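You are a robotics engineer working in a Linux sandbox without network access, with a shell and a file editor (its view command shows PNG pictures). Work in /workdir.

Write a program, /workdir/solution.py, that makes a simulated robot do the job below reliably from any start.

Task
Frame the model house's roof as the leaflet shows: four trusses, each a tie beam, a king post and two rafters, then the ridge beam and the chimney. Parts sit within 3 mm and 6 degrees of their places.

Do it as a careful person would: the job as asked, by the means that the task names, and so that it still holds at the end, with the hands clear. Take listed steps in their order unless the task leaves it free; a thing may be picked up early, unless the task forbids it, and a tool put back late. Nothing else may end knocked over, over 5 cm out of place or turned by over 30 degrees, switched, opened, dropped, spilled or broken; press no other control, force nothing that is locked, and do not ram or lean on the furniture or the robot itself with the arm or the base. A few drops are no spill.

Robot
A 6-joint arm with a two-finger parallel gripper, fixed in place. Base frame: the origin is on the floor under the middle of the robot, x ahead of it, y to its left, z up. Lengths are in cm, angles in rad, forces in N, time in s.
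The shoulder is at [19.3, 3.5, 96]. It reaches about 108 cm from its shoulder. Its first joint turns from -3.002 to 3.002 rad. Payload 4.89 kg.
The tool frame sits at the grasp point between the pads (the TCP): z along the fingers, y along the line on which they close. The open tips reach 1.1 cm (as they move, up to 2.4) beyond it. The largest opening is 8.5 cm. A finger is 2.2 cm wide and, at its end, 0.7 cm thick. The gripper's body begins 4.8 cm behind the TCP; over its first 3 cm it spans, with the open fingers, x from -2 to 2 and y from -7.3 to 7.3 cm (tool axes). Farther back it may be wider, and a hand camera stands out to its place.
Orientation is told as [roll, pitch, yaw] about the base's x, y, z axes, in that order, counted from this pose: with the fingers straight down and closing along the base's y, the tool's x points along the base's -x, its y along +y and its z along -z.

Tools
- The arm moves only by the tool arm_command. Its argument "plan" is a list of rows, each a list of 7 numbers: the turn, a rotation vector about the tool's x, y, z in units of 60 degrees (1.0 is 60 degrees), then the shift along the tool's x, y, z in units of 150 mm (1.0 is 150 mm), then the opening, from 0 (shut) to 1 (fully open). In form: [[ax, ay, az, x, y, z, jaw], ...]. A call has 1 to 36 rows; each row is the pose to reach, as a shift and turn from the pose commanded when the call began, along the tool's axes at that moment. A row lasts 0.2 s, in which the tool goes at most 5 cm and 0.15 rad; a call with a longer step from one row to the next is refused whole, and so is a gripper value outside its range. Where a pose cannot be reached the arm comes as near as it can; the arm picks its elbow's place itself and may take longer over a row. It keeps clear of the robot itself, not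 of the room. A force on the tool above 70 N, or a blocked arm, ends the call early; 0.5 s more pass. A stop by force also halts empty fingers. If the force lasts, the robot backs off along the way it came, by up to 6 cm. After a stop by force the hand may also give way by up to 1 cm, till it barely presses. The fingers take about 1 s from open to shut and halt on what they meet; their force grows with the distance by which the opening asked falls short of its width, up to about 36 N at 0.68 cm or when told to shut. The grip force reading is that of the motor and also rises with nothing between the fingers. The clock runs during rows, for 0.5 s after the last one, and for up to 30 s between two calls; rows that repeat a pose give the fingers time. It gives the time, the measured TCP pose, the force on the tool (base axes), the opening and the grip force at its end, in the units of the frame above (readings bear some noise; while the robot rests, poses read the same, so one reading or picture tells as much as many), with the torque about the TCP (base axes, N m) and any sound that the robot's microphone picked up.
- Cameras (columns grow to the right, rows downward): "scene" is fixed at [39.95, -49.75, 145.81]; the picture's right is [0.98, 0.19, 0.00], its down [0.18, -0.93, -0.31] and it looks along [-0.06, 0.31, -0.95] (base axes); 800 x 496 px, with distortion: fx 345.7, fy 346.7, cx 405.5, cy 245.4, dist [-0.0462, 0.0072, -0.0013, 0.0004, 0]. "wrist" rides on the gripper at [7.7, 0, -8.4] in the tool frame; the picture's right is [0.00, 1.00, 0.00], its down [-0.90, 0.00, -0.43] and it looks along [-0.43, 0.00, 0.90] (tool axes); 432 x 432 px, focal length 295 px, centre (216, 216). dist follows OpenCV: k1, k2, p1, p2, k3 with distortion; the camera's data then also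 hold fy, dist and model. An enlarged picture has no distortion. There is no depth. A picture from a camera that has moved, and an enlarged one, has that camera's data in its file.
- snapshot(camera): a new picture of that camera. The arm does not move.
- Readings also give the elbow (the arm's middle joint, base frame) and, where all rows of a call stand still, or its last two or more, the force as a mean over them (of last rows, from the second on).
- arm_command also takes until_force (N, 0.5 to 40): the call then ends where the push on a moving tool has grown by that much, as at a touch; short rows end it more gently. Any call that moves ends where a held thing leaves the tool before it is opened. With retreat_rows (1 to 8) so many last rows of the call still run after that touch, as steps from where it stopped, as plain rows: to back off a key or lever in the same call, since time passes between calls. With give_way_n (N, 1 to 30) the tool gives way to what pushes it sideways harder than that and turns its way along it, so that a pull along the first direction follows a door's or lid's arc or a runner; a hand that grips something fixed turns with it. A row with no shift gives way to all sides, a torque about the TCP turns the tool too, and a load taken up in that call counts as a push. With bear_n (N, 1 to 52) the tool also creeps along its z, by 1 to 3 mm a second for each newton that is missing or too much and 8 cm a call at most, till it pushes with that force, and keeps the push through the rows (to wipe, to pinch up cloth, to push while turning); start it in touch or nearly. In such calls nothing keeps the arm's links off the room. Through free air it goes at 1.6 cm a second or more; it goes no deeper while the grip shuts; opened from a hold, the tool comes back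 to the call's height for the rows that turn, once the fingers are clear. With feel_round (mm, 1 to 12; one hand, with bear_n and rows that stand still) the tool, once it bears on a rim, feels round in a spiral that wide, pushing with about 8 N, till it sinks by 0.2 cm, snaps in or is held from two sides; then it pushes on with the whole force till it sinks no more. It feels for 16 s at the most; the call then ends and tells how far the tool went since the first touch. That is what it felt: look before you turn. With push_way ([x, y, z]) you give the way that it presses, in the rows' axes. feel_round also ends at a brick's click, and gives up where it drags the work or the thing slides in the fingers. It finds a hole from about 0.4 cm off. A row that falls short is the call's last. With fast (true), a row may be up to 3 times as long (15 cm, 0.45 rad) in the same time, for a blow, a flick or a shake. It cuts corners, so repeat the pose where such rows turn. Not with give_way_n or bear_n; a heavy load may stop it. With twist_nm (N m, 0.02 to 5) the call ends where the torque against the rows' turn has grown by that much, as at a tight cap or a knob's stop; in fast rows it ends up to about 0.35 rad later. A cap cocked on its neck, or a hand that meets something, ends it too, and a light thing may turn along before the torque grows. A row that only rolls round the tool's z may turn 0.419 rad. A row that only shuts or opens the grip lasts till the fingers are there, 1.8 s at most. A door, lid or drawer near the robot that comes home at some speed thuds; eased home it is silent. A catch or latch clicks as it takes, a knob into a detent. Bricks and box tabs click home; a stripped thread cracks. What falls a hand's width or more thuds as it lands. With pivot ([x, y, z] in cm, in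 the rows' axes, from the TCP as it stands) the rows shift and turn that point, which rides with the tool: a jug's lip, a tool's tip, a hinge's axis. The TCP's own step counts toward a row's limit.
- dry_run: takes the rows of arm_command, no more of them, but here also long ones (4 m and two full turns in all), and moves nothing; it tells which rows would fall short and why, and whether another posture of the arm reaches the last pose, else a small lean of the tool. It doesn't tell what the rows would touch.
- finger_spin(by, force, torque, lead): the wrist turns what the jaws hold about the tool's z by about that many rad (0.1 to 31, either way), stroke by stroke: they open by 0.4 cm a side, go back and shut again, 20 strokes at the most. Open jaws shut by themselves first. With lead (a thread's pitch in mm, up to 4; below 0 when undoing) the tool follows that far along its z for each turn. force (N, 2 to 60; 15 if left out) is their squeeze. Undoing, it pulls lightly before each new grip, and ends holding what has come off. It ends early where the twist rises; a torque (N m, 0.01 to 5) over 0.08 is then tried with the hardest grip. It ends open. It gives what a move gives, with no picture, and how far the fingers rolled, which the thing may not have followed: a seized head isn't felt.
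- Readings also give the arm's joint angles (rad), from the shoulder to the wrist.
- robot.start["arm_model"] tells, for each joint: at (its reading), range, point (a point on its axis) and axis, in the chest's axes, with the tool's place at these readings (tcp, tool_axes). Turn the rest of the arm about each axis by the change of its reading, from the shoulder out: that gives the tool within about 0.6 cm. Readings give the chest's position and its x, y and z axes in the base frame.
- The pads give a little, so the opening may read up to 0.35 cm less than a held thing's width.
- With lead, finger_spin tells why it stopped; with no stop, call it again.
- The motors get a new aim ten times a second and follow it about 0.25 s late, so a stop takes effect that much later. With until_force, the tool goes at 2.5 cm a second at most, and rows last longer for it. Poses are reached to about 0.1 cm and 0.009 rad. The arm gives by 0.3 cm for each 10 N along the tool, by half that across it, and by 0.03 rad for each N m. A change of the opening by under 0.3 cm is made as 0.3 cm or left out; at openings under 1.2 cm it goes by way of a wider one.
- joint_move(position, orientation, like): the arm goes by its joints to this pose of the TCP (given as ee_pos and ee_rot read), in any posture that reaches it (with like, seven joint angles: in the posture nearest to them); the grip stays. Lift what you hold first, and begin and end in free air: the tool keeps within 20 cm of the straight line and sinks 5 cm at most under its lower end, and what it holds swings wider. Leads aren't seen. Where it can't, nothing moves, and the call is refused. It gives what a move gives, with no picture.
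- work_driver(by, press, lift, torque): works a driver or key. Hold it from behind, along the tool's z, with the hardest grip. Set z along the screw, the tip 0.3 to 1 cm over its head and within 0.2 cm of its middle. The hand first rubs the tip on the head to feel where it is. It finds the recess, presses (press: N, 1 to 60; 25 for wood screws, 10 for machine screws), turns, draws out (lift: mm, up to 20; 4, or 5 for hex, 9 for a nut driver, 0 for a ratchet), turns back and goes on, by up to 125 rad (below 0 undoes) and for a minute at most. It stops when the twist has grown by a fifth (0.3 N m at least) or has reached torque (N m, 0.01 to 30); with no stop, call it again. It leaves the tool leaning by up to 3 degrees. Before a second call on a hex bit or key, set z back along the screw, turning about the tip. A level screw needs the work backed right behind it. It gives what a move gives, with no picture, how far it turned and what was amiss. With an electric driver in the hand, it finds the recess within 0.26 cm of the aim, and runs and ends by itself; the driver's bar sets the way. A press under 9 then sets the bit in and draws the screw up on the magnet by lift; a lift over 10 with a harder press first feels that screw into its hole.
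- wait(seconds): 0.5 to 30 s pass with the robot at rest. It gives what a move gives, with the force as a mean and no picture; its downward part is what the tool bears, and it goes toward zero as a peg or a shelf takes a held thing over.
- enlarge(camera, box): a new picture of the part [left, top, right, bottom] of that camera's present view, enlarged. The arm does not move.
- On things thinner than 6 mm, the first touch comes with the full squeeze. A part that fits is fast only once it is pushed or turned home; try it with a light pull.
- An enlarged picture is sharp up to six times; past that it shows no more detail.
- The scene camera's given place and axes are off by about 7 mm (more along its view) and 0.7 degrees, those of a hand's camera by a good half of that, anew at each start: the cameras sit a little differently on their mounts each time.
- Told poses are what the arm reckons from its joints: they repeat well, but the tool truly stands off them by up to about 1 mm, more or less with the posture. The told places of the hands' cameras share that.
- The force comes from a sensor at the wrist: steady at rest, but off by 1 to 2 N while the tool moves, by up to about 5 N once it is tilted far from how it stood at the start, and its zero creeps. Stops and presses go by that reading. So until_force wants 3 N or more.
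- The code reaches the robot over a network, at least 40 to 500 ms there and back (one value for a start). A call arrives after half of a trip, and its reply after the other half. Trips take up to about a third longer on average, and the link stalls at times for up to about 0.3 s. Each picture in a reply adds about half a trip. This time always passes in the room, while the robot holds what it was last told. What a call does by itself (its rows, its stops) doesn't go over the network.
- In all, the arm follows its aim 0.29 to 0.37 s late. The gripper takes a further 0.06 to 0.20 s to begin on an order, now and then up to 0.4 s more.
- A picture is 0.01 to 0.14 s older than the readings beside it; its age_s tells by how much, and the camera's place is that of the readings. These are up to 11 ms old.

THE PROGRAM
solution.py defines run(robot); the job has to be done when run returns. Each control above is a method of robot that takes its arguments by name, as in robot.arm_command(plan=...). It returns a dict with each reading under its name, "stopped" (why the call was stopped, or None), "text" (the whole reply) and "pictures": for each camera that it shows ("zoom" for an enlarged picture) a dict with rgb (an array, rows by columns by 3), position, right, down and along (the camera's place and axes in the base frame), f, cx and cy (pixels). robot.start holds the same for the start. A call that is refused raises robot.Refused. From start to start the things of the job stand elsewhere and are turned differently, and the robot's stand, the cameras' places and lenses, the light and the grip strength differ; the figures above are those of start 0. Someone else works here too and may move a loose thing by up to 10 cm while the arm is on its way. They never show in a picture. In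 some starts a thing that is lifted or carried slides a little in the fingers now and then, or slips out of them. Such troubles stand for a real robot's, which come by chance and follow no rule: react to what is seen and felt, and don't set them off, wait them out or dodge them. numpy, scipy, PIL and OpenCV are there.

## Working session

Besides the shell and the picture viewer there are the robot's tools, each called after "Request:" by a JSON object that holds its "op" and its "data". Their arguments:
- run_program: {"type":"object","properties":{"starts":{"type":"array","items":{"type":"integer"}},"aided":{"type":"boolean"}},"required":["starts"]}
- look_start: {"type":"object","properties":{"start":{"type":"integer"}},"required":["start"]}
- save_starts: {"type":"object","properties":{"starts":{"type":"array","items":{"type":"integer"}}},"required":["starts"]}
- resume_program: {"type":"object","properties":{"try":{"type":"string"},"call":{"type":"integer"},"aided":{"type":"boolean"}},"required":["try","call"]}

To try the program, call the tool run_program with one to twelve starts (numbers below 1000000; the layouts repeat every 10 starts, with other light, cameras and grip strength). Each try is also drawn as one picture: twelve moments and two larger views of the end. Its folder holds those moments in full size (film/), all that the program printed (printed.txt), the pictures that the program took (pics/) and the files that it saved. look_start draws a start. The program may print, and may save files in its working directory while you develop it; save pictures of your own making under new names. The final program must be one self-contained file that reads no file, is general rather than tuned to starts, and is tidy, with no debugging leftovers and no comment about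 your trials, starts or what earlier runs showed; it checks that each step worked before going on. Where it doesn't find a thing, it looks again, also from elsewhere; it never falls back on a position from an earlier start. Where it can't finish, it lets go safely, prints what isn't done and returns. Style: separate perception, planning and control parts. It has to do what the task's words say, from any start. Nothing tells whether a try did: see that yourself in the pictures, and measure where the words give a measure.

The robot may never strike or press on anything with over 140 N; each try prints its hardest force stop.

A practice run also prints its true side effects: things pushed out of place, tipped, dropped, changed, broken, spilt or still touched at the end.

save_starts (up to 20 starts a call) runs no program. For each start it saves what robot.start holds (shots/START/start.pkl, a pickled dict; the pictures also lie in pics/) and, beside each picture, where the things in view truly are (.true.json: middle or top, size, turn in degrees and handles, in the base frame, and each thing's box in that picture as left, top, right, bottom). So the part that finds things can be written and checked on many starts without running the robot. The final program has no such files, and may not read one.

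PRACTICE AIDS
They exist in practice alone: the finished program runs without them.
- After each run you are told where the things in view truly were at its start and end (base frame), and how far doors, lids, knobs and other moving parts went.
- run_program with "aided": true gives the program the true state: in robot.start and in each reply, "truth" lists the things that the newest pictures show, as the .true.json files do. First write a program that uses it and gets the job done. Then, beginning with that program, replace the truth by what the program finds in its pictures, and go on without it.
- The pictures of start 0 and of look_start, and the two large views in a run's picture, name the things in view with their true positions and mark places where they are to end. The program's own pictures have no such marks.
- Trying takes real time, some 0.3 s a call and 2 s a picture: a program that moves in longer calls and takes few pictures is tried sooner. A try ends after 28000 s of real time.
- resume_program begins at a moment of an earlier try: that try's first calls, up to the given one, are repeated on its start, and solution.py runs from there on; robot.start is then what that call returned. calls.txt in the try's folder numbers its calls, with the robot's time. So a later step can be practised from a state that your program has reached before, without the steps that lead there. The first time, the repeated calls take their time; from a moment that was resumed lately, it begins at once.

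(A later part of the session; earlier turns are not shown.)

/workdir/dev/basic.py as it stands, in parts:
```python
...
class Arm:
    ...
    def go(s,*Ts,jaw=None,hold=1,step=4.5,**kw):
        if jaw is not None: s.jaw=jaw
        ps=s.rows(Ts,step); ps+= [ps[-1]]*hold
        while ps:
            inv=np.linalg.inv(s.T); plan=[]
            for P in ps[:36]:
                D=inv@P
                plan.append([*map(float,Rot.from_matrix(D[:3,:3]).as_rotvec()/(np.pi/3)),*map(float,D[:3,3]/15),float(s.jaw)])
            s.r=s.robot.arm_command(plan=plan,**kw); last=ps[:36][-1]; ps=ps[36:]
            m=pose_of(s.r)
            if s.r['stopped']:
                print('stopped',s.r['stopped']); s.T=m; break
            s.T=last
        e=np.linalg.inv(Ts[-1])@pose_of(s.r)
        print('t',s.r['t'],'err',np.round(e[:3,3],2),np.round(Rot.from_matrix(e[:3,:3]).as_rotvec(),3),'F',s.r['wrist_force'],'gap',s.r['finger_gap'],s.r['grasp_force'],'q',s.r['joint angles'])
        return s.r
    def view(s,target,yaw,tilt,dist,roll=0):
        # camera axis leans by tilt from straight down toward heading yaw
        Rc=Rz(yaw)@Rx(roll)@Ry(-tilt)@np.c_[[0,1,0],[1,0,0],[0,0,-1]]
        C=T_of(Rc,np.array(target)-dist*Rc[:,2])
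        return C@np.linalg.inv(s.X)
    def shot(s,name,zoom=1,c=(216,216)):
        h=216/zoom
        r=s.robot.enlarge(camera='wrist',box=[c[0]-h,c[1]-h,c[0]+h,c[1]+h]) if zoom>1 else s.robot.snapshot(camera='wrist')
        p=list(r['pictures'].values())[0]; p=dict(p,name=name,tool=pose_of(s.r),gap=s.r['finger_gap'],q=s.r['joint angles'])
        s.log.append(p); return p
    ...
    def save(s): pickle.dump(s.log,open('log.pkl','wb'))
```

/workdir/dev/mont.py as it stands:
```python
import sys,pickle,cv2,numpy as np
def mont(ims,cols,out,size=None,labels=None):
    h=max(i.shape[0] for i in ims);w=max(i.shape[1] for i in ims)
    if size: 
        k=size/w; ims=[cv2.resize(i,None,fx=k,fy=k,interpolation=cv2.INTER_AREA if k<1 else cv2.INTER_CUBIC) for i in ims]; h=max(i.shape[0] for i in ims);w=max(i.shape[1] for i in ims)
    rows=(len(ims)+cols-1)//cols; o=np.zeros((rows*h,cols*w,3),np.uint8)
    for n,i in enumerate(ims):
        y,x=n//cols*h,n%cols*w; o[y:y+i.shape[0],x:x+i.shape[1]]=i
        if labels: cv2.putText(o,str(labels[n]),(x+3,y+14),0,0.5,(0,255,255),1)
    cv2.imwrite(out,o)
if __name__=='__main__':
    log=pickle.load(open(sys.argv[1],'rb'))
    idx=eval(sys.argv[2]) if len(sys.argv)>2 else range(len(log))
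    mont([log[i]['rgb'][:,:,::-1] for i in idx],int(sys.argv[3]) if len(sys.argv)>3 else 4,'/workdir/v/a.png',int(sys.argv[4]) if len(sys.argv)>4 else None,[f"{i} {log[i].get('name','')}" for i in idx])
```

View /workdir/v/b.png

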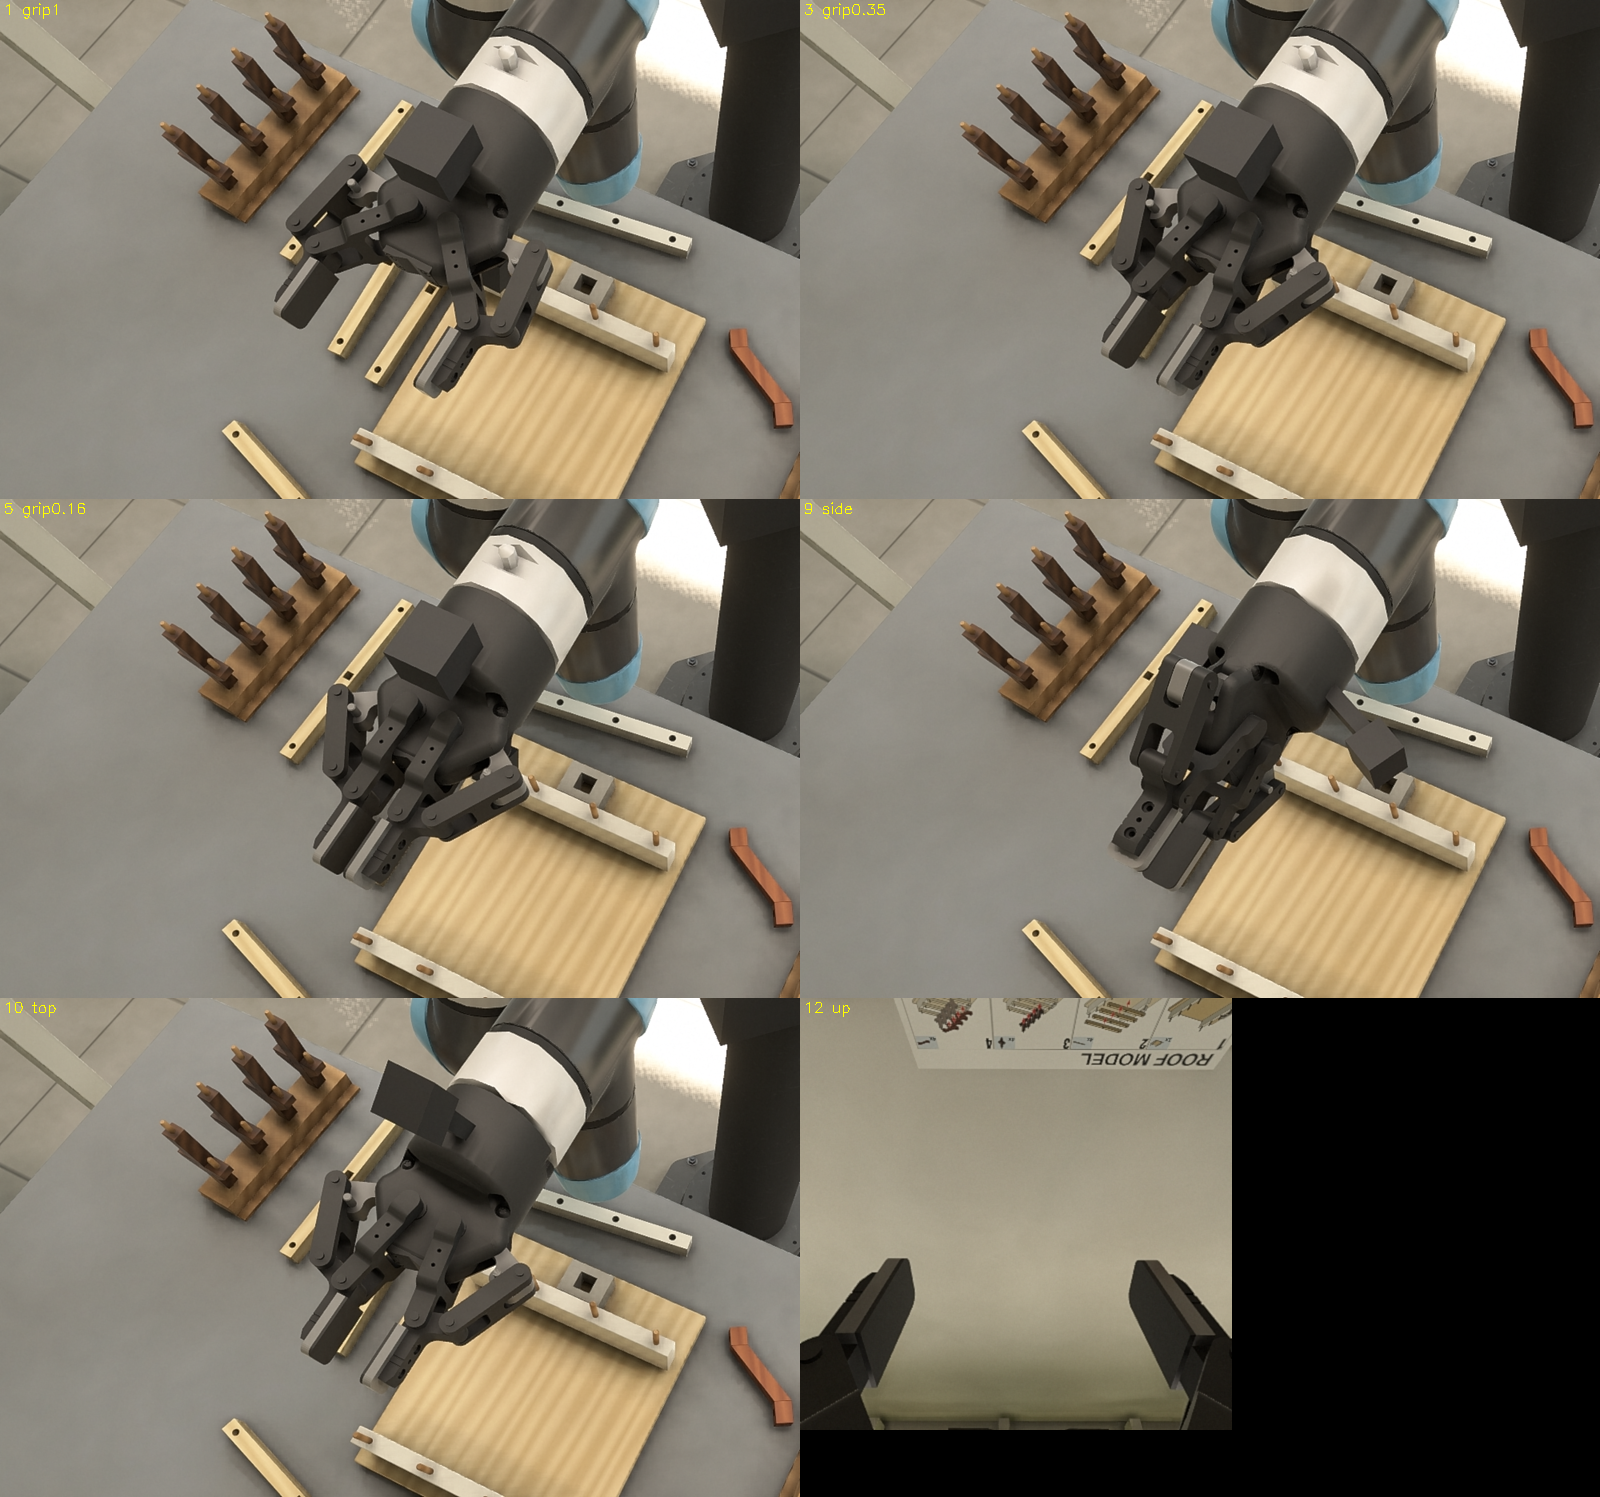

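View /workdir/v/a.png

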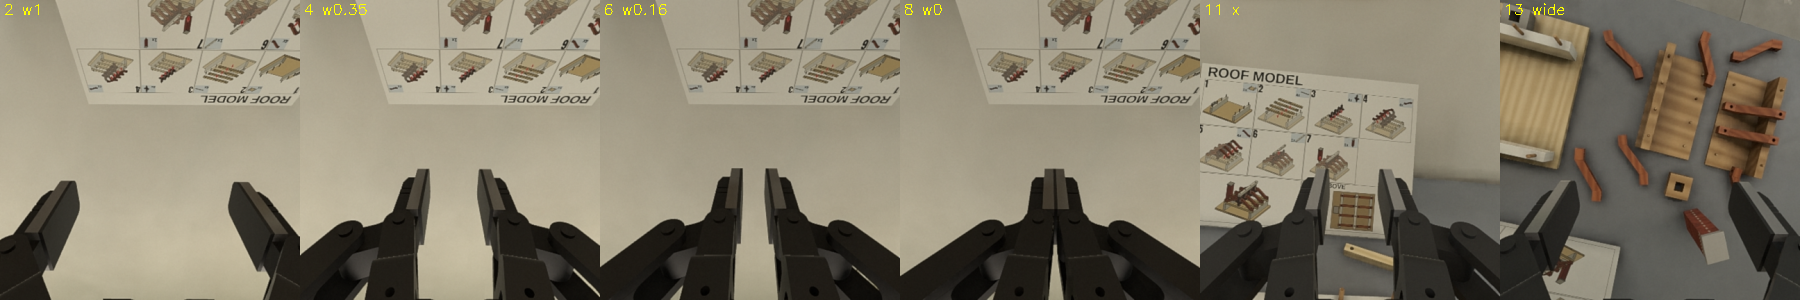

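```bash
mkdir -p /workdir/src; cd /workdir; cat > src/00_head.py <<'E'
"""Frames the model house's roof in the leaflet's order.

Four tie beams, four king posts, the four rafters on the chimney's side, the other four, the ridge
beam and the chimney. A part that lies the wrong way for its place is first stood in a square socket
and taken anew.

The file runs from geometry and the kit's drawings over perception, planning and control to the job
itself. Lengths are in cm, angles in rad. A pose is a 4 x 4 matrix.
"""
import itertools

import cv2
import numpy as np
from scipy.spatial import ConvexHull, cKDTree
from scipy.spatial.transform import Rotation

E
cat > src/10_geometry.py <<'E'

# ======================================================================================================
# Geometry
# ======================================================================================================

X, Y, Z = np.eye(3)
DEG = np.pi / 180
inv = np.linalg.inv


def unit(v):
    v = np.asarray(v, float)
    return v / np.maximum(np.linalg.norm(v, axis=-1, keepdims=True), 1e-12)


def pose(rotation=np.eye(3), position=(0, 0, 0)):
    T = np.eye(4)
    T[:3, :3], T[:3, 3] = rotation, position
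    return T


def shift(*position):
    return pose(position=np.ravel(position))


def turn(axis, angle=1.0):
    return pose(cv2.Rodrigues(np.asarray(axis, float) * angle)[0])


def frame(y, z, position=(0, 0, 0)):
    """The pose with this z axis whose y axis lies as near to y as it can."""
    z = unit(z)
    x = unit(np.cross(y, z))
    return pose(np.column_stack([x, np.cross(z, x), z]), position)


def apply(T, points):
    return np.asarray(points, float) @ T[:3, :3].T + T[:3, 3]


def rotation_vector(T):
    return Rotation.from_matrix(T[:3, :3]).as_rotvec()


def apart(A, B):
    """Distance and angle between two poses."""
    cosine = (np.trace(A[:3, :3].T @ B[:3, :3]) - 1) / 2
    return np.linalg.norm(A[:3, 3] - B[:3, 3]), np.arccos(np.clip(cosine, -1, 1))


def blend(A, B, share):
    return pose((A @ turn(rotation_vector(inv(A) @ B), share))[:3, :3], A[:3, 3] + share * (B[:3, 3] - A[:3, 3]))


def box(x0, x1, y0, y1, z0, z1):
    return np.array(list(itertools.product((x0, x1), (y0, y1), (z0, z1))), float)


def prism(outline, half_width):
    """An outline in the x-z plane, drawn out along y."""
    return np.array([(x, y, z) for x, z in outline for y in (-half_width, half_width)], float)


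def rings(x, y, levels, sides=20):
    """A round, upright solid through circles given as (radius, height)."""
    angles = np.arange(sides) * 2 * np.pi / sides
    return np.array([(x + r * np.cos(a), y + r * np.sin(a), z) for r, z in levels for a in angles])


def faces_of(points):
    """Planes (n, d) of a convex hull, with n . p + d <= 0 inside, and its edges as (i, j, n1, n2)."""
    hull = ConvexHull(points)
    edges = {}
    for a, neighbours in enumerate(hull.neighbors):
        for b in neighbours:
            if hull.equations[a, :3] @ hull.equations[b, :3] < 0.9999:
                ends = tuple(sorted(set(hull.simplices[a]) & set(hull.simplices[b])))
                edges[ends] = (*ends, hull.equations[a, :3], hull.equations[b, :3])
    first = np.unique(np.round(hull.equations, 5) + 0.0, axis=0, return_index=True)[1]
    return hull.equations[first], [edges[key] for key in sorted(edges)]


def steps(a, b, spacing):
    """Evenly spaced points between two points, the ends left out."""
    count = int(np.ceil(np.linalg.norm(b - a) / spacing))
    return a + np.outer((np.arange(count) + 0.5) / count, b - a)


class Shape:
    """A rigid body made of convex blocks and round pegs, with the rims of holes drawn on its faces.

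    blocks and pegs are lists of corner points; a rim is (closed outline, normal of its face).
    """

    def __init__(self, blocks, pegs=(), rims=(), spacing=0.23):
        self.hulls = [np.asarray(points, float) for points in (*blocks, *pegs)]
        self.block_count = len(blocks)
        described = [faces_of(points) for points in self.hulls]
        self.planes = [planes for planes, _ in described]
        self.corners = np.vstack(self.hulls)
        self.centre = (self.corners.min(0) + self.corners.max(0)) / 2
        self.radius = np.linalg.norm(self.corners - self.centre, axis=1).max()
        self.balls = np.array([(*p.mean(0), np.linalg.norm(p - p.mean(0), axis=1).max()) for p in self.hulls])
        self._sample_edges(described, rims, spacing)
        self._sample_surface(described)

    def depth(self, points, skip=None):
        """About the distance of points from the body; below zero inside."""
        found = [(points @ planes[:, :3].T + planes[:, 3]).max(1) for k, planes in enumerate(self.planes) if k != skip]
        return np.min(found, axis=0) if found else np.full(len(points), np.inf)

    def _exposed(self, k, point, normal, other):
        """The normal of the surface that truly meets an edge of block k where a neighbour hides its own."""
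        for j, planes in enumerate(self.planes[:self.block_count]):
            height = planes[:, :3] @ point + planes[:, 3]
            through = planes[np.abs(height) < 0.01, :3]
            if j != k and height.max() < 0.01 and len(through) and (through @ normal).min() < -0.99:
                beside = through[(through @ normal > -0.99) & (through @ other > 0.3)]
                return beside[0] if len(beside) else -normal
        return normal

    def _sample_edges(self, described, rims, spacing):
        rows = []
        for k, (points, (_, edges)) in enumerate(zip(self.hulls, described)):
            is_peg = k >= self.block_count
            for i, j, n1, n2 in edges:
                along = unit(points[j] - points[i])
                for p in steps(points[i], points[j], 0.13 if is_peg else spacing):
                    if is_peg:
                        if p[2] > points[:, 2].min() + 0.01:
                            rows.append((*p, *along, *n1, *n2, PEG))
                        continue
                    m1, m2 = self._exposed(k, p, n1, n2), self._exposed(k, p, n2, n1)
                    if m1 @ m2 < 0.99:
                        rows.append((*p, *along, *m1, *m2, CORNER))
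        for outline, normal in rims:
            for a, b in zip(outline, np.roll(outline, -1, axis=0)):
                rows += [(*p, *unit(b - a), *normal, *normal, RIM) for p in steps(a, b, 0.13)]
        rows = np.array(rows)
        self.edge_points, self.edge_along, self.edge_n1, self.edge_n2 = np.split(rows[:, :12], 4, axis=1)
        self.edge_kind = rows[:, 12].astype(int)

    def _sample_surface(self, described, spacing=0.35):
        found = []
        for k, (points, (planes, edges)) in enumerate(zip(self.hulls, described)):
            if k >= self.block_count:
                low, high = points.min(0), points.max(0)
                cloud = rings(*(low + high)[:2] / 2, [((high - low)[0] / 2, z) for z in
                                                      np.arange(high[2], low[2], -spacing)], 6)
            else:
                grid = np.stack(np.meshgrid(*[np.arange(a + 0.05, b, spacing) for a, b in
                                              zip(points.min(0), points.max(0))]), -1).reshape(-1, 3)
                height = grid @ planes[:, :3].T + planes[:, 3]
                nearest, below = height.argmax(1), height.max(1)
                skin = (grid - below[:, None] * planes[nearest, :3])[(below < 0) & (below > -spacing)]
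                cloud = np.vstack([points, skin, *[steps(points[i], points[j], spacing) for i, j, _, _ in edges]])
            found.append(cloud[self.depth(cloud, skip=k) > -0.02])
        self.surface = np.vstack(found)

    def hides(self, T, eye, points):
        """Which of the points this body, standing at T, hides from the eye."""
        back = inv(T)
        eye, points = apply(back, eye), apply(back, points)
        length = np.linalg.norm(points - eye, axis=1)
        rays = (points - eye) / length[:, None]
        to_balls = self.balls[:, :3] - eye
        reach = rays @ to_balls.T
        near = ((to_balls ** 2).sum(1) - reach ** 2 < self.balls[:, 3] ** 2) & (reach - self.balls[:, 3] < length[:, None])
        hidden = np.zeros(len(points), bool)
        for k in np.flatnonzero(near.any(0)):
            which, planes = np.flatnonzero(near[:, k]), self.planes[k]
            rate = rays[which] @ planes[:, :3].T
            meet = -(planes[:, :3] @ eye + planes[:, 3] + 0.015) / np.where(np.abs(rate) < 1e-9, 1e-9, rate)
            enter = np.where(rate <= -1e-9, meet, 0).max(1)
            leave = np.where(rate > -1e-9, meet, np.inf).min(1)
            hidden[which] |= (enter < leave) & (enter < length[which] - 0.03)
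        return hidden


CORNER, PEG, RIM = range(3)

E
cat > dev/models_param.py <<'E'
D=dict(dr=0.3,dtip=0.17,dch=0.17,hr=0.35,
 bx0=-15.5,bx1=11.0,by=11.5,bz=1.0,wx=9.2,wt=0.8,wy=10.2,wz=5.0,dx=9.2,dy=6.0,dz=7.7,sx=-12.5,shx=1.9,shy=2.2,sz=3.0,sh=0.85,
 tl=10.4,tw=0.7,th=0.7,tx=9.2,ts=0.45,
 rl=10.4,rw=0.7,rh=0.7,ry=6.0,
 fl=2.05,hl=1.85,bh=1.6,ax=4.75,az=2.6,aw=0.7,fh=1.15,hh=1.0,
 pw=0.7,pt=0.7,p0=1.2,p1=8.7,p2=9.8,pa=2.7,pa0=2.7,pa1=3.9,pa2=5.0,pdx=1.9,pdz=6.2,
 kx0=-5.0,kx1=5.0,ky=8.8,kz=0.6,kw0=2.9,kw1=4.5,kwy=8.8,kwz=4.2,kp=4.7,kpx0=-3.6,kpx1=3.7,kpz=0.5,kpr=0.22,
 qx=3.0,qy=9.2,qz=0.6,qbx=2.0,qby=9.0,qbz=1.8,
 ox=2.1,oy=2.1,oz=2.0,oh=0.85,
 ct=0.75,ctz=1.5,cx=1.5,cy=1.5,cz=12.0,ccx=1.7,ccy=1.7,ccz=12.6)
def dowel(d,x,y,z0,z1,r=None):
    k=1 if r is None else r/d['dr']
    return rings(x,y,[(d['dr']*k,z0),(d['dr']*k,z1-d['dch']*k),(d['dtip']*k,z1)])
def circle(x,y,z,r,n=1): return rings(x,y,[(r,z)],16),Z*n
def square(x,y,z,h,n=1): return np.array([(x-h,y-h,z),(x+h,y-h,z),(x+h,y+h,z),(x-h,y+h,z)]),Z*n
def make(name,d):
    g=type('g',(),d)
    if name=='house':
        return Shape([box(g.bx0,g.bx1,-g.by,g.by,0,g.bz)]+[box(s*g.wx-g.wt,s*g.wx+g.wt,-g.wy,g.wy,g.bz,g.wz) for s in(-1,1)]+[box(g.sx-g.shx,g.sx+g.shx,-g.shy,g.shy,g.bz,g.sz)],
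          [dowel(d,s*g.dx,(i-1.5)*g.dy,g.wz,g.dz) for s in(-1,1) for i in range(4)],[square(g.sx,0,g.sz,g.sh)],0.47)
    if name=='tie':
        return Shape([box(-g.tl,g.tl,-g.tw,g.tw,-g.th,g.th)],[],[r for n in(1,-1) for r in(circle(-g.tx,0,n*g.th,g.hr,n),circle(g.tx,0,n*g.th,g.hr,n),square(0,0,n*g.th,g.ts,n))],0.37)
    if name=='ridge':
        return Shape([box(-g.rl,g.rl,-g.rw,g.rw,-g.rh,g.rh)],[],[circle((i-1.5)*g.ry,0,n*g.rh,g.hr,n) for n in(1,-1) for i in range(4)],0.37)
    if name=='rafter':
        a,b=-g.ax+g.fl,g.ax-g.hl
        return Shape([box(-g.ax,a,-g.aw,g.aw,-g.az,-g.az+g.bh),prism([(a,-g.az),(a,-g.az+g.bh),(b,g.az),(b,g.az-g.bh)],g.aw),box(b,g.ax,-g.aw,g.aw,g.az-g.bh,g.az)],[],
          [circle(-g.ax+g.fh,0,-g.az,g.hr,-1),circle(-g.ax+g.fh,0,-g.az+g.bh,g.hr),circle(g.ax-g.hh,0,g.az,g.hr),circle(g.ax-g.hh,0,g.az-g.bh,g.hr,-1)])
    if name=='post':
        return Shape([box(-g.pw,g.pw,-g.pt,g.pt,g.p0,g.p1)]+[prism([(s*g.pw,g.pa0),(s*g.pa,g.pa1),(s*g.pa,g.pa2),(s*g.pw,g.pa2)],g.pt) for s in(-1,1)],
          [dowel(d,0,0,g.p1,g.p2)]+[dowel(d,s*g.pdx,0,g.pa2,g.pdz) for s in(-1,1)])
    if name=='rack':
        return Shape([box(g.kx0,g.kx1,-g.ky,g.ky,0,g.kz),box(g.kw0,g.kw1,-g.kwy,g.kwy,g.kz,g.kwz)],[dowel(d,x,(i-1.5)*g.kp,z,z+g.kpz,g.kpr) for i in range(4) for x,z in((g.kpx0,g.kz),(g.kpx1,g.kwz))],[],0.47)
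    if name=='stand':
        return Shape([box(-g.qx,g.qx,-g.qy,g.qy,0,g.qz),box(-g.qbx,g.qbx,-g.qby,g.qby,g.qz,g.qbz)],[],[],0.47)
    if name=='holder':
        return Shape([box(-g.ox,g.ox,-g.oy,g.oy,0,g.oz)],[],[square(0,0,g.oz,g.oh)])
    if name=='chimney':
        return Shape([box(-g.ct,g.ct,-g.ct,g.ct,0,g.ctz),box(-g.cx,g.cx,-g.cy,g.cy,g.ctz,g.cz),box(-g.ccx,g.ccx,-g.ccy,g.ccy,g.cz,g.ccz)])
E
cat dev/basic.py > solution.py; cat >> solution.py <<'E'
def run(robot):
    a=Arm(robot)
    def L(name,t,yaw,tilt,dist,zoom,roll=0):
        a.go(a.view(t,yaw,tilt,dist,roll),hold=3); a.shot(name,zoom)
    # start 7
    H=np.array([38.8,49.6,78]); ex=np.array([np.cos(np.radians(-43)),np.sin(np.radians(-43)),0]); ey=np.array([-ex[1],ex[0],0])
    L('house',H,47,10,42,1.7)
    L('house',H,120,30,40,1.7)
    L('house',H,-30,30,40,1.7)
    L('house',H+ex*10-ey*6+[0,0,1],60,30,20,2.2)
    L('house',H+ex*10+ey*6+[0,0,1],130,45,20,2.2)
    L('house',H-ex*9+[0,0,1],-20,30,24,2.2)
    L('house',H-ex*9+[0,0,1],60,10,24,2.2)
    L('ridge',[33,31,75],47,10,30,1.8)
    L('ridge',[33,31,75],100,30,30,1.8)
    L('ridge',[33,31,75],0,30,30,1.8)
    L('tie',[55.4,30.6,75],-16,10,30,1.8)
    L('tie',[55.4,30.6,75],40,40,28,1.8)
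    L('post',[61.1,13.3,80],37,55,26,3)
    L('post',[61.1,13.3,80],-10,45,26,2.4)
    L('post',[66,17,80],-50,45,32,1.8)
    L('post',[66,17,80],100,35,32,1.8)
    L('raft',[51.3,64.2,75],-55,5,24,3)
    L('raft',[51.3,64.2,75],125,35,24,3)
    L('raft',[51.3,64.2,75],35,35,24,3)
    L('raft',[23,64.4,77],48,40,30,3)
    L('raft',[23,64.4,77],130,10,30,3)
    L('rack',[23,64.4,77],-30,35,36,2)
    L('rack',[14,79,77],110,20,36,2)
    L('rack',[14,79,77],30,35,36,2)
    L('holder',[28,76,76],70,10,28,3.4)
    L('holder',[28,76,76],110,45,28,3.4)
    L('holder',[28,76,76],20,45,28,3.4)
    L('chim',[14,47,81],75,25,34,2)
    L('chim',[14,47,81],140,50,32,2)
    L('chim',[14,47,81],0,50,32,2)
    a.go(a.view([38,49,74],50,25,42),hold=3); a.shot('wide')
    a.save()
E
sed -i 's/            s.T=last$/            s.T=last if np.linalg.norm(m[:3,3]-last[:3,3])<0.6 else m/' dev/basic.py solution.py
python3 - <<'E'
import pickle,numpy as np,cv2
d=pickle.load(open('/workdir/shots/7/start.pkl','rb'));p=d['pictures']['scene']
def bp(u,v,z):
    x=cv2.undistortPoints(np.array([[[u,v]]],float),np.array([[p['f'],0,p['cx']],[0,p['fy'],p['cy']],[0,0,1]]),p['dist'])[0,0]
    r=p['right']*x[0]+p['down']*x[1]+p['along']; return p['position']+r*(z-p['position'][2])/r[2]
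print('holder',bp(486,407,76),'chim top',bp(581,214,87),'ridge',bp(432,151,75.4))
E
```

```text
holder [28.44098475 76.63538483 76.        ] chim top [11.960556   49.73737253 87.        ] ridge [31.25665046 31.85579744 75.4       ]
```

```bash
cd /workdir; sed -i 's/\[14,47,81\]/[12,49.7,81]/; s/\[33,31,75\]/[31.3,31.9,75]/; s/\[28,76,76\]/[28.4,76.6,76]/' solution.py
```

```text
(no output)
```

Request:
{"op": "run_program", "data": {"starts": [27]}}

```text
start 27: the program ran to its end; ended at 130 s after 62 calls; force stops 0; side effects: none; picture: runs/008_start27/film.png
truly, at the start (base frame, cm): model house middle [38.8, 49.6, 77.8], turned -43.0 degrees; rafter middle [38.9, 76.5, 74.7], turned -123.0 degrees; rafter middle [19.8, 64.6, 75.3], turned -73.0 degrees; rafter middle [23.0, 64.3, 77.2], turned 138.0 degrees; rafter middle [51.3, 64.1, 74.7], turned 35.0 degrees; rafter middle [21.6, 92.8, 74.7], turned -119.0 degrees; rafter middle [-3.0, 80.2, 74.7], turned 25.0 degrees; rafter middle [-0.9, 61.3, 74.7], turned -23.0 degrees; rafter middle [13.0, 79.4, 75.8], turned 37.0 degrees; tie beam middle [55.5, 30.6, 74.7], turned 74.0 degrees; king post middle [61.1, 13.3, 79.5], turned -53.0 degrees; tie beam middle [48.5, 14.6, 74.7], turned -35.0 degrees; king post middle [64.9, 16.1, 79.5], turned -53.0 degrees; tie beam middle [63.8, 49.3, 74.7], turned -46.0 degrees; king post middle [68.6, 19.0, 79.5], turned -53.0 degrees; tie beam middle [64.2, 25.2, 74.7], turned 43.0 degrees
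truly, at the end (base frame, cm): model house middle [38.8, 49.6, 77.8], turned -43.0 degrees; rafter middle [38.9, 76.5, 74.7], turned -123.0 degrees; rafter middle [19.8, 64.6, 75.3], turned -73.0 degrees; rafter middle [23.0, 64.3, 77.2], turned 138.0 degrees; rafter middle [51.3, 64.1, 74.7], turned 35.0 degrees; rafter middle [21.6, 92.8, 74.7], turned -119.0 degrees; rafter middle [-3.0, 80.2, 74.7], turned 25.0 degrees; rafter middle [-0.9, 61.3, 74.7], turned -23.0 degrees; rafter middle [13.0, 79.4, 75.8], turned 37.0 degrees; tie beam middle [55.5, 30.6, 74.7], turned 74.0 degrees; king post middle [61.1, 13.3, 79.5], turned -53.0 degrees; tie beam middle [48.5, 14.6, 74.7], turned -35.0 degrees; king post middle [64.9, 16.1, 79.5], turned -53.0 degrees; tie beam middle [63.8, 49.3, 74.7], turned -46.0 degrees; king post middle [68.6, 19.0, 79.5], turned -53.0 degrees; tie beam middle [64.2, 25.2, 74.7], turned 43.0 degrees
.0 q [-0.377, -0.033, 0.0, 2.429, 2.679, 1.136, -0.96]
t 54.1 err [-0.02 -0.   -0.06] [ 0.003 -0.006 -0.001] F [0.9, 0.7, -0.8] gap 8.51 0.1 q [0.072, 0.023, 0.0, 2.271, 2.628, 1.656, 0.232]
t 57.0 err [ 0.02 -0.03  0.02] [ 0.003 -0.004  0.001] F [0.9, 0.3, -0.7] gap 8.51 0.0 q [0.379, 0.258, 0.0, 1.796, 2.162, 1.897, 1.236]
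t 62.7 err [-0.02  0.08 -0.04] [ 0.001 -0.     0.001] F [-0.4, 0.0, 0.1] gap 8.51 0.0 q [-0.157, 0.332, 0.0, 1.566, 1.845, 1.412, -1.906]
t 68.6 err [ 0.02 -0.   -0.03] [ 0.    -0.002 -0.001] F [-0.7, -0.9, 0.7] gap 8.51 0.0 q [0.648, 0.744, 0.0, 1.257, 2.012, 1.215, 1.609]
t 75.1 err [-0.01  0.   -0.03] [0.002 0.002 0.003] F [-0.3, -0.1, 0.3] gap 8.51 0.0 q [0.67, 0.749, 0.0, 1.234, 1.997, 1.408, -1.508]
t 79.4 err [ 0.03 -0.02 -0.04] [-0.004  0.002  0.003] F [0.3, 0.6, 0.3] gap 8.51 0.0 q [0.805, 0.642, 0.0, 1.47, 2.272, 1.6, 0.195]
t 82.8 err [ 0.07 -0.02 -0.01] [-0.    -0.002  0.001] F [0.3, 0.7, 0.3] gap 8.51 0.0 q [1.194, 0.223, 0.0, 1.962, 2.424, 1.66, 0.347]
t 86.9 err [-0.04  0.03 -0.04] [-0.    -0.004 -0.002] F [0.7, 0.5, -1.0] gap 8.51 0.0 q [1.194, 0.538, 0.0, 1.332, 1.738, 1.805, -1.061]
t 93.0 err [0.02 0.   0.04] [-0.001 -0.002 -0.004] F [0.7, 0.2, -0.5] gap 8.51 0.1 q [1.339, 0.565, 0.0, 1.216, 1.733, 1.731, 1.864]
t 98.5 err [-0.02  0.02  0.03] [-0.003  0.     0.005] F [0.4, -0.1, -0.3] gap 8.51 0.0 q [1.274, 0.667, 0.0, 0.976, 1.566, 1.627, -0.639]
t 102.5 err [ 0.02 -0.02 -0.  ] [ 0.     0.002 -0.001] F [0.2, 0.8, 0.0] gap 8.51 0.0 q [1.461, 0.548, 0.0, 1.278, 1.923, 1.703, 0.93]
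t 105.6 err [ 0.04  0.01 -0.02] [-0.001  0.001  0.001] F [-0.1, -0.7, -0.6] gap 8.51 0.0 q [1.126, 1.038, 0.0, 0.483, 1.251, 1.597, -0.091]
t 108.9 err [-0.03  0.04 -0.06] [0.005 0.003 0.002] F [-0.5, -0.1, 0.6] gap 8.51 0.2 q [0.923, 0.543, 0.0, 1.595, 2.332, 1.293, -0.963]
t 113.2 err [-0.    0.03  0.01] [-0.004  0.001 -0.003] F [0.5, 1.2, 0.2] gap 8.51 0.0 q [1.3, 0.637, 0.0, 1.442, 2.283, 1.841, 0.92]
t 116.8 err [0.   0.03 0.03] [-0.005 -0.004  0.001] F [0.1, 0.0, -0.3] gap 8.51 0.0 q [1.155, -0.154, 0.0, 1.993, 1.834, 1.567, -0.152]
t 120.5 err [-0.02 -0.02 -0.02] [ 0.003 -0.002  0.002] F [-1.1, -0.4, 1.1] gap 8.51 0.0 q [0.623, -0.115, 0.0, 2.164, 1.941, 1.154, -1.84]
t 126.0 err [ 0.02 -0.01 -0.  ] [ 0.002 -0.003  0.   ] F [1.1, 1.4, -0.1] gap 8.51 0.0 q [1.667, 0.157, 0.0, 1.904, 2.016, 2.0, 1.679]
t 129.4 err [0.02 0.01 0.01] [ 0.001 -0.002 -0.001] F [-0.3, -0.1, 0.2] gap 8.51 0.0 q [0.737, -0.026, 0.0, 1.871, 1.84, 1.574, -0.134]
```

```bash
cd /workdir; cat > dev/fitcore.py <<'E'
class Body:
    def __init__(s,name,shape,T): s.name,s.shape,s.T=name,shape,T
class View:
    def __init__(s,p,mount):
        s.rgb=p['rgb'].astype(np.float32); s.f,s.cx,s.cy=p['f'],p['cx'],p['cy']
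        R=Rotation.from_matrix(np.c_[p['right'],p['down'],p['along']]).as_matrix()
        s.told=pose(R,p['position']); s.mount=mount
        c=cv2.GaussianBlur(s.rgb,(0,0),0.7)
        s.feat=c@np.array([[.33,.34,.33],[1,-1,0],[.5,.5,-1]],np.float32).T
    @property
    def T(s): return s.told@s.mount[0]
    def project(s,P):
        q=apply(inv(s.T),P); return q[:,:2]/q[:,2:]*s.f+(s.cx-.5,s.cy-.5),q[:,2]
def match(view,body,others,reach):
    sh,T=body.shape,body.T; eye=view.T[:3,3]
    to=unit(apply(inv(T),eye)-sh.edge_points); a,b=(to*sh.edge_n1).sum(1),(to*sh.edge_n2).sum(1)
    outline=(a>0)!=(b>0)
    ok=np.where(sh.edge_kind==PEG,outline,np.maximum(a,b)>0.1)
    idx=np.flatnonzero(ok); P=apply(T,sh.edge_points[idx]); px,z=view.project(P)
    h,w=view.rgb.shape[:2]; k=(px>4).all(1)&(px[:,0]<w-5)&(px[:,1]<h-5)&(z>1)
    idx,P,px,z=idx[k],P[k],px[k],z[k]
    if not len(idx): return None
    k=np.ones(len(idx),bool)
    for o in [body,*others]: k&=~o.shape.hides(o.T,eye,P)
    idx,P,px,z=idx[k],P[k],px[k],z[k]
    if not len(idx): return None
    t=view.project(P+0.01*sh.edge_along[idx]@T[:3,:3].T)[0]-px; fore=np.linalg.norm(t,axis=1)*z/view.f*100; t=unit(t); m=np.c_[t[:,1],-t[:,0]]
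    R=np.maximum(2,reach*view.f/z); n=int(np.ceil(R.max()))+2; s=np.arange(-n,n+1)
    prof=0
    for d in(-1.5,0,1.5):
        g=(px[:,None]+s[None,:,None]*m[:,None]+d*t[:,None]).astype(np.float32)
        prof=prof+cv2.remap(view.feat,g[...,0],g[...,1],cv2.INTER_LINEAR,borderMode=cv2.BORDER_REPLICATE)/3
    g=np.linalg.norm(prof[:,2:]-prof[:,:-2],axis=2)/(prof[:,:,0].mean(1,keepdims=True)+20)
    c=g[:,1:-1]; peak=(c>=g[:,:-2])&(c>g[:,2:]); s=s[2:-2]
    sc=peak*np.minimum(c,0.15)*np.exp(-(s/R[:,None])**2)*(np.abs(s)<=R[:,None]); j=sc.argmax(1); r=np.arange(len(j))
    g0,g1,g2=g[r,j],g[r,j+1],g[r,j+2]; off=s[j]+np.clip(0.5*(g0-g2)/np.minimum(g0-2*g1+g2,-1e-9),-.5,.5)
    wgt=(sc[r,j]>0)*g1**4/(g1**4+0.08**4)*np.minimum(1,fore)
    return dict(idx=idx,target=px+off[:,None]*m,m=m,w=wgt,R=R,off=off,px=px)
def draw(view,bodies,k=2):
    im=cv2.resize(view.rgb.astype(np.uint8)[:,:,::-1],None,fx=k,fy=k,interpolation=cv2.INTER_CUBIC)
    for b in bodies:
        M=match(view,b,[o for o in bodies if o is not b],0.02)
        if M:
            for p,w,o in zip(M['px'],M['w'],M['off']):
                cv2.circle(im,tuple(np.round((p+.5)*k-.5).astype(int)),1,(0,255,0) if w>.5 and abs(o)<1 else (255,0,255),-1)
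    return im
def fit(bodies,views,d,dims,reaches,mount,fitmount=False,flat=()):
    for reach in reaches:
        nb=len(bodies); n=6*nb+6+len(dims); H=np.zeros((n,n)); G=np.zeros(n); tot=cnt=0
        shapes={b.name:make(b.name,d) for b in bodies}; dP={}
        for b in bodies: b.shape=shapes[b.name]
        for name,sh in shapes.items():
            L=[]
            for k in dims:
                if k in USED[name]:
                    e=make(name,dict(d,**{k:d[k]+2e-6})).edge_points
                    L.append((e-sh.edge_points)/2e-6 if e.shape==sh.edge_points.shape else 0*sh.edge_points)
                else: L.append(0*sh.edge_points)
            dP[name]=np.clip(np.array(L).reshape(len(dims),len(sh.edge_points),3),-5,5)
        for v in views:
            for i,b in enumerate(bodies):
                if getattr(v,'only',None) and b.name not in v.only: continue
                M=match(v,b,[o for o in bodies if o is not b],reach)
                if not M: continue
                P=apply(b.T,b.shape.edge_points[M['idx']]); q=apply(inv(v.T),P); m=M['m']
                gc=np.c_[m,-(m*q[:,:2]).sum(1)/q[:,2]]*v.f/q[:,2:]; gw=gc@v.T[:3,:3].T
                J=np.zeros((len(P),n)); J[:,6*i:6*i+6]=np.c_[gw,np.cross(P-b.T[:3,3],gw)]
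                J[:,6*nb:6*nb+6]=-np.c_[gc,np.cross(q,gc)]
                J[:,6*nb+6:]=np.einsum('nj,knj->nk',gw@b.T[:3,:3],dP[b.name][:,M['idx']])
                r=M['off']; w=M['w']/(1+(r/np.maximum(0.7,M['R']/3))**2)
                H+=J.T@(J*w[:,None]); G+=J.T@(w*r); tot+=(w*r*r).sum(); cnt+=w.sum()
        lam=np.r_[np.tile([1,1,1,100,100,100],nb)*10.,np.full(6,10. if fitmount else 1e14),np.full(len(dims),30.)]
        for i,b in enumerate(bodies):
            if b.name in flat: lam[6*i+3:6*i+5]=1e12
            if getattr(b,'fixz',0): lam[6*i+2]=1e12
        x=np.linalg.solve(H+np.diag(lam),G)
        for i,b in enumerate(bodies): b.T=pose(turn(x[6*i+3:6*i+6])[:3,:3]@b.T[:3,:3],b.T[:3,3]+x[6*i:6*i+3])
        mount[0]=mount[0]@pose(turn(x[6*nb+3:6*nb+6])[:3,:3],x[6*nb:6*nb+3])
        for k,dx in zip(dims,x[6*nb+6:]): d[k]+=dx
    print('rms',round(np.sqrt(tot/cnt),2),round(cnt),{k:round(float(d[k]),3) for k in dims})
    for b in bodies: print('  ',b.name,np.round(b.T[:3,3],2),np.round(Rotation.from_matrix(b.T[:3,:3]).as_euler('xyz',degrees=True),2))
    if fitmount: print('mount',np.round(mount[0][:3,3],3),np.round(rotation_vector(mount[0])/DEG,3))
class Spy(dict):
    def __getitem__(s,k): s.used.add(k); return dict.__getitem__(s,k)
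USED={'house':'dr dtip dch bx0 bx1 by bz wx wt wy wz dx dy dz sx shx shy sz sh','tie':'tl tw th tx ts hr','ridge':'rl rw rh ry hr','rafter':'fl hl bh ax az aw fh hh hr','post':'dr dtip dch pw pt p0 p1 p2 pa pa0 pa1 pa2 pdx pdz','rack':'kx0 kx1 ky kz kw0 kw1 kwy kwz kp kpx0 kpx1 kpz kpr','stand':'qx qy qz qbx qby qbz','holder':'ox oy oz oh','chimney':'ct ctz cx cy cz ccx ccy ccz'}
USED={k:v.split() for k,v in USED.items()}
def at(x,y,z,yaw,rx=0,ry=0): return shift(x,y,z)@turn(Z,yaw*DEG)@turn(Y,ry*DEG)@turn(X,rx*DEG)
E
cat > dev/load.py <<'E'
import sys,pickle
sys.path.insert(0,'/workdir/dev')
from mont import mont
for f in ('src/00_head.py','src/10_geometry.py','dev/models_param.py','dev/fitcore.py'): exec(open('/workdir/'+f).read())
E
cat > dev/f1.py <<'E'
exec(open('/workdir/dev/load.py').read())
log=pickle.load(open('/workdir/runs/008_start27/log.pkl','rb')); mount=[np.eye(4)]
V=[View(p,mount) for p in log]; d=dict(D)
h=Body('house',make('house',d),at(38.8,49.6,74,-43)@shift(2.25,0,0)); h.fixz=1
t=Body('tie',make('tie',d),at(55.5,30.6,74.7,74))
fit([h],V[:3],d,[],[1,.8,.6,.4,.3],mount,flat=['house'])
fit([h],V[:3],d,USED['house'][3:],[.6,.6,.4,.4,.3,.3,.2],mount,flat=['house'])
fit([h],V[:7],d,USED['house'][3:],[.5,.4,.3,.3,.2,.2,.1],mount,True,flat=['house'])
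h.fixz=0
fit([h],V[:7],d,USED['house'],[.1,.1,.06,.05,.05],mount,True,flat=['house'])
pickle.dump((d,mount,h.T),open('/workdir/dev/s1.pkl','wb'))
mont([draw(v,[h]) for v in [V[0],V[1],V[3],V[4],V[5],V[6]]],3,'/workdir/v/a.png',600)
E
time python3 dev/f1.py
```

```text
rms 1.58 638 {}
   house [40.26 48.28 74.  ] [  0.     0.   -43.22]
rms 0.63 1282 {'bx0': -15.099, 'bx1': 11.598, 'by': 11.602, 'bz': 1.257, 'wx': 9.304, 'wt': 0.796, 'wy': 10.599, 'wz': 5.325, 'dx': 9.293, 'dy': 6.03, 'dz': 7.837, 'sx': -12.534, 'shx': 1.7, 'shy': 2.212, 'sz': 3.44, 'sh': 0.823}
   house [40.09 48.57 74.  ] [  0.     0.   -42.81]
rms 0.45 2415 {'bx0': -14.96, 'bx1': 11.485, 'by': 11.447, 'bz': 1.04, 'wx': 9.19, 'wt': 0.79, 'wy': 10.457, 'wz': 5.028, 'dx': 9.194, 'dy': 5.982, 'dz': 7.54, 'sx': -12.39, 'shx': 1.692, 'shy': 2.197, 'sz': 3.05, 'sh': 0.831}
   house [40.06 48.44 74.  ] [  0.    -0.   -43.08]
mount [-0.155 -0.272  0.763] [-0.174  0.024  0.252]
rms 0.36 2520 {'dr': 0.271, 'dtip': 0.077, 'dch': 0.24, 'bx0': -14.96, 'bx1': 11.488, 'by': 11.443, 'bz': 0.983, 'wx': 9.189, 'wt': 0.789, 'wy': 10.458, 'wz': 4.974, 'dx': 9.193, 'dy': 5.978, 'dz': 7.606, 'sx': -12.387, 'shx': 1.693, 'shy': 2.197, 'sz': 2.991, 'sh': 0.831}
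   house [40.06 48.44 74.07] [  0.    -0.   -43.12]
mount [-0.151 -0.255  0.766] [-0.161  0.018  0.285]
real	0m53.048s
user	1m28.873s
sys	0m3.452s
```

View /workdir/v/a.png

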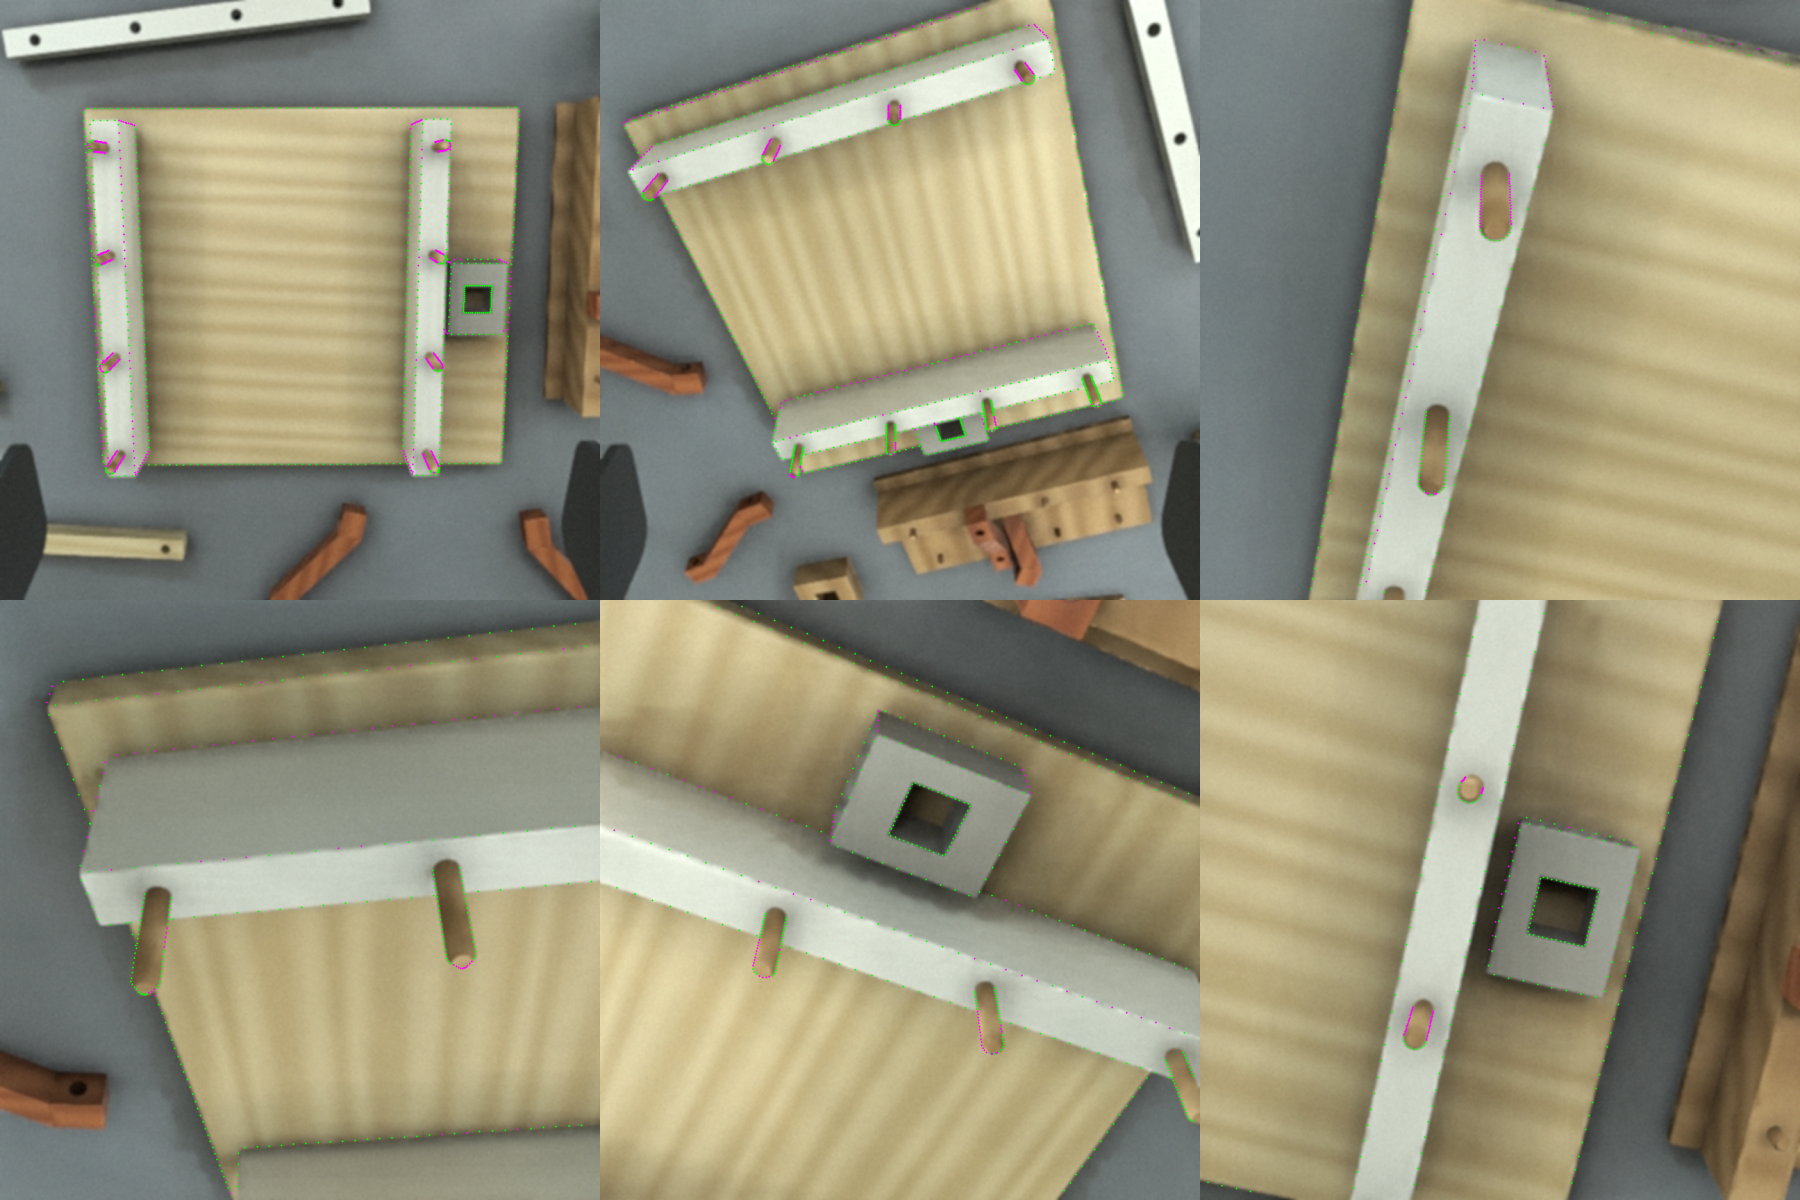

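```bash
cd /workdir; export OMP_NUM_THREADS=1 OPENBLAS_NUM_THREADS=1; cat > dev/f2.py <<'E'
exec(open('/workdir/dev/load.py').read())
log=pickle.load(open('/workdir/runs/008_start27/log.pkl','rb')); d,mount,hT=pickle.load(open('/workdir/dev/s1.pkl','rb'))
V=[View(p,mount) for p in log]
d.update(bx0=-15,bx1=11.5,by=11.5,bz=1,wx=9.2,wt=.8,wy=10.5,wz=5,dx=9.2,dy=6,dz=7.7,sx=-12.4,shx=1.7,shy=2.2,sz=3,dr=.28,dtip=.12,dch=.25)
h=Body('house',make('house',d),hT)
fit([h],V[:7],d,[],[.1,.1,.06,.05,.05],mount,True,flat=['house'])
pickle.dump((d,mount,h.T),open('/workdir/dev/s2.pkl','wb'))
t=Body('tie',make('tie',d),at(55.5,30.6,74.7,74))
fit([t],V[10:12],d,[],[.4,.3,.2,.1],mount,flat=['tie'])
fit([t],V[10:12],d,USED['tie'],[.2,.1,.1,.1,.05],mount,flat=['tie'])
r=Body('rafter',make('rafter',d),at(51.3,64.1,74.7,35,90))
fit([r],V[16:19],d,[],[.4,.3,.2,.1],mount)
r2=Body('rafter',make('rafter',d),at(23,64.3,77.2,138))
fit([r2],V[19:21],d,[],[.4,.3,.2,.1],mount)
ps=[Body('post',make('post',d),at(61.1+i*3.76,13.3+i*2.84,74.6,-53)) for i in range(4)]
ims=[draw(V[10],[t]),draw(V[16],[r]),draw(V[19],[r2]),draw(V[12],ps),draw(V[14],ps)]+[V[i].rgb[:,:,::-1].astype(np.uint8).repeat(2,0).repeat(2,1) for i in (7,21,22,24,27,28,29)]
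mont(ims,4,'/workdir/v/a.png',450)
E
time python3 dev/f2.py
```

```text
rms 0.41 2351 {}
   house [40.07 48.44 74.05] [  0.    -0.   -43.16]
mount [-0.15  -0.246  0.638] [-0.153  0.012  0.328]
rms 0.49 335 {}
   tie [55.45 30.58 74.69] [-0.  0. 74.]
rms 0.24 390 {'tl': 10.38, 'tw': 0.709, 'th': 0.655, 'tx': 9.18, 'ts': 0.403, 'hr': 0.298}
   tie [55.44 30.57 74.74] [-0.    0.   73.99]
rms 1.05 254 {}
   rafter [51.21 64.04 74.66] [90.14 -0.16 34.97]
rms 1.09 72 {}
   rafter [22.95 64.3  77.16] [  6.81   2.26 142.58]
real	0m2.819s
user	0m2.386s
sys	0m0.358s
```

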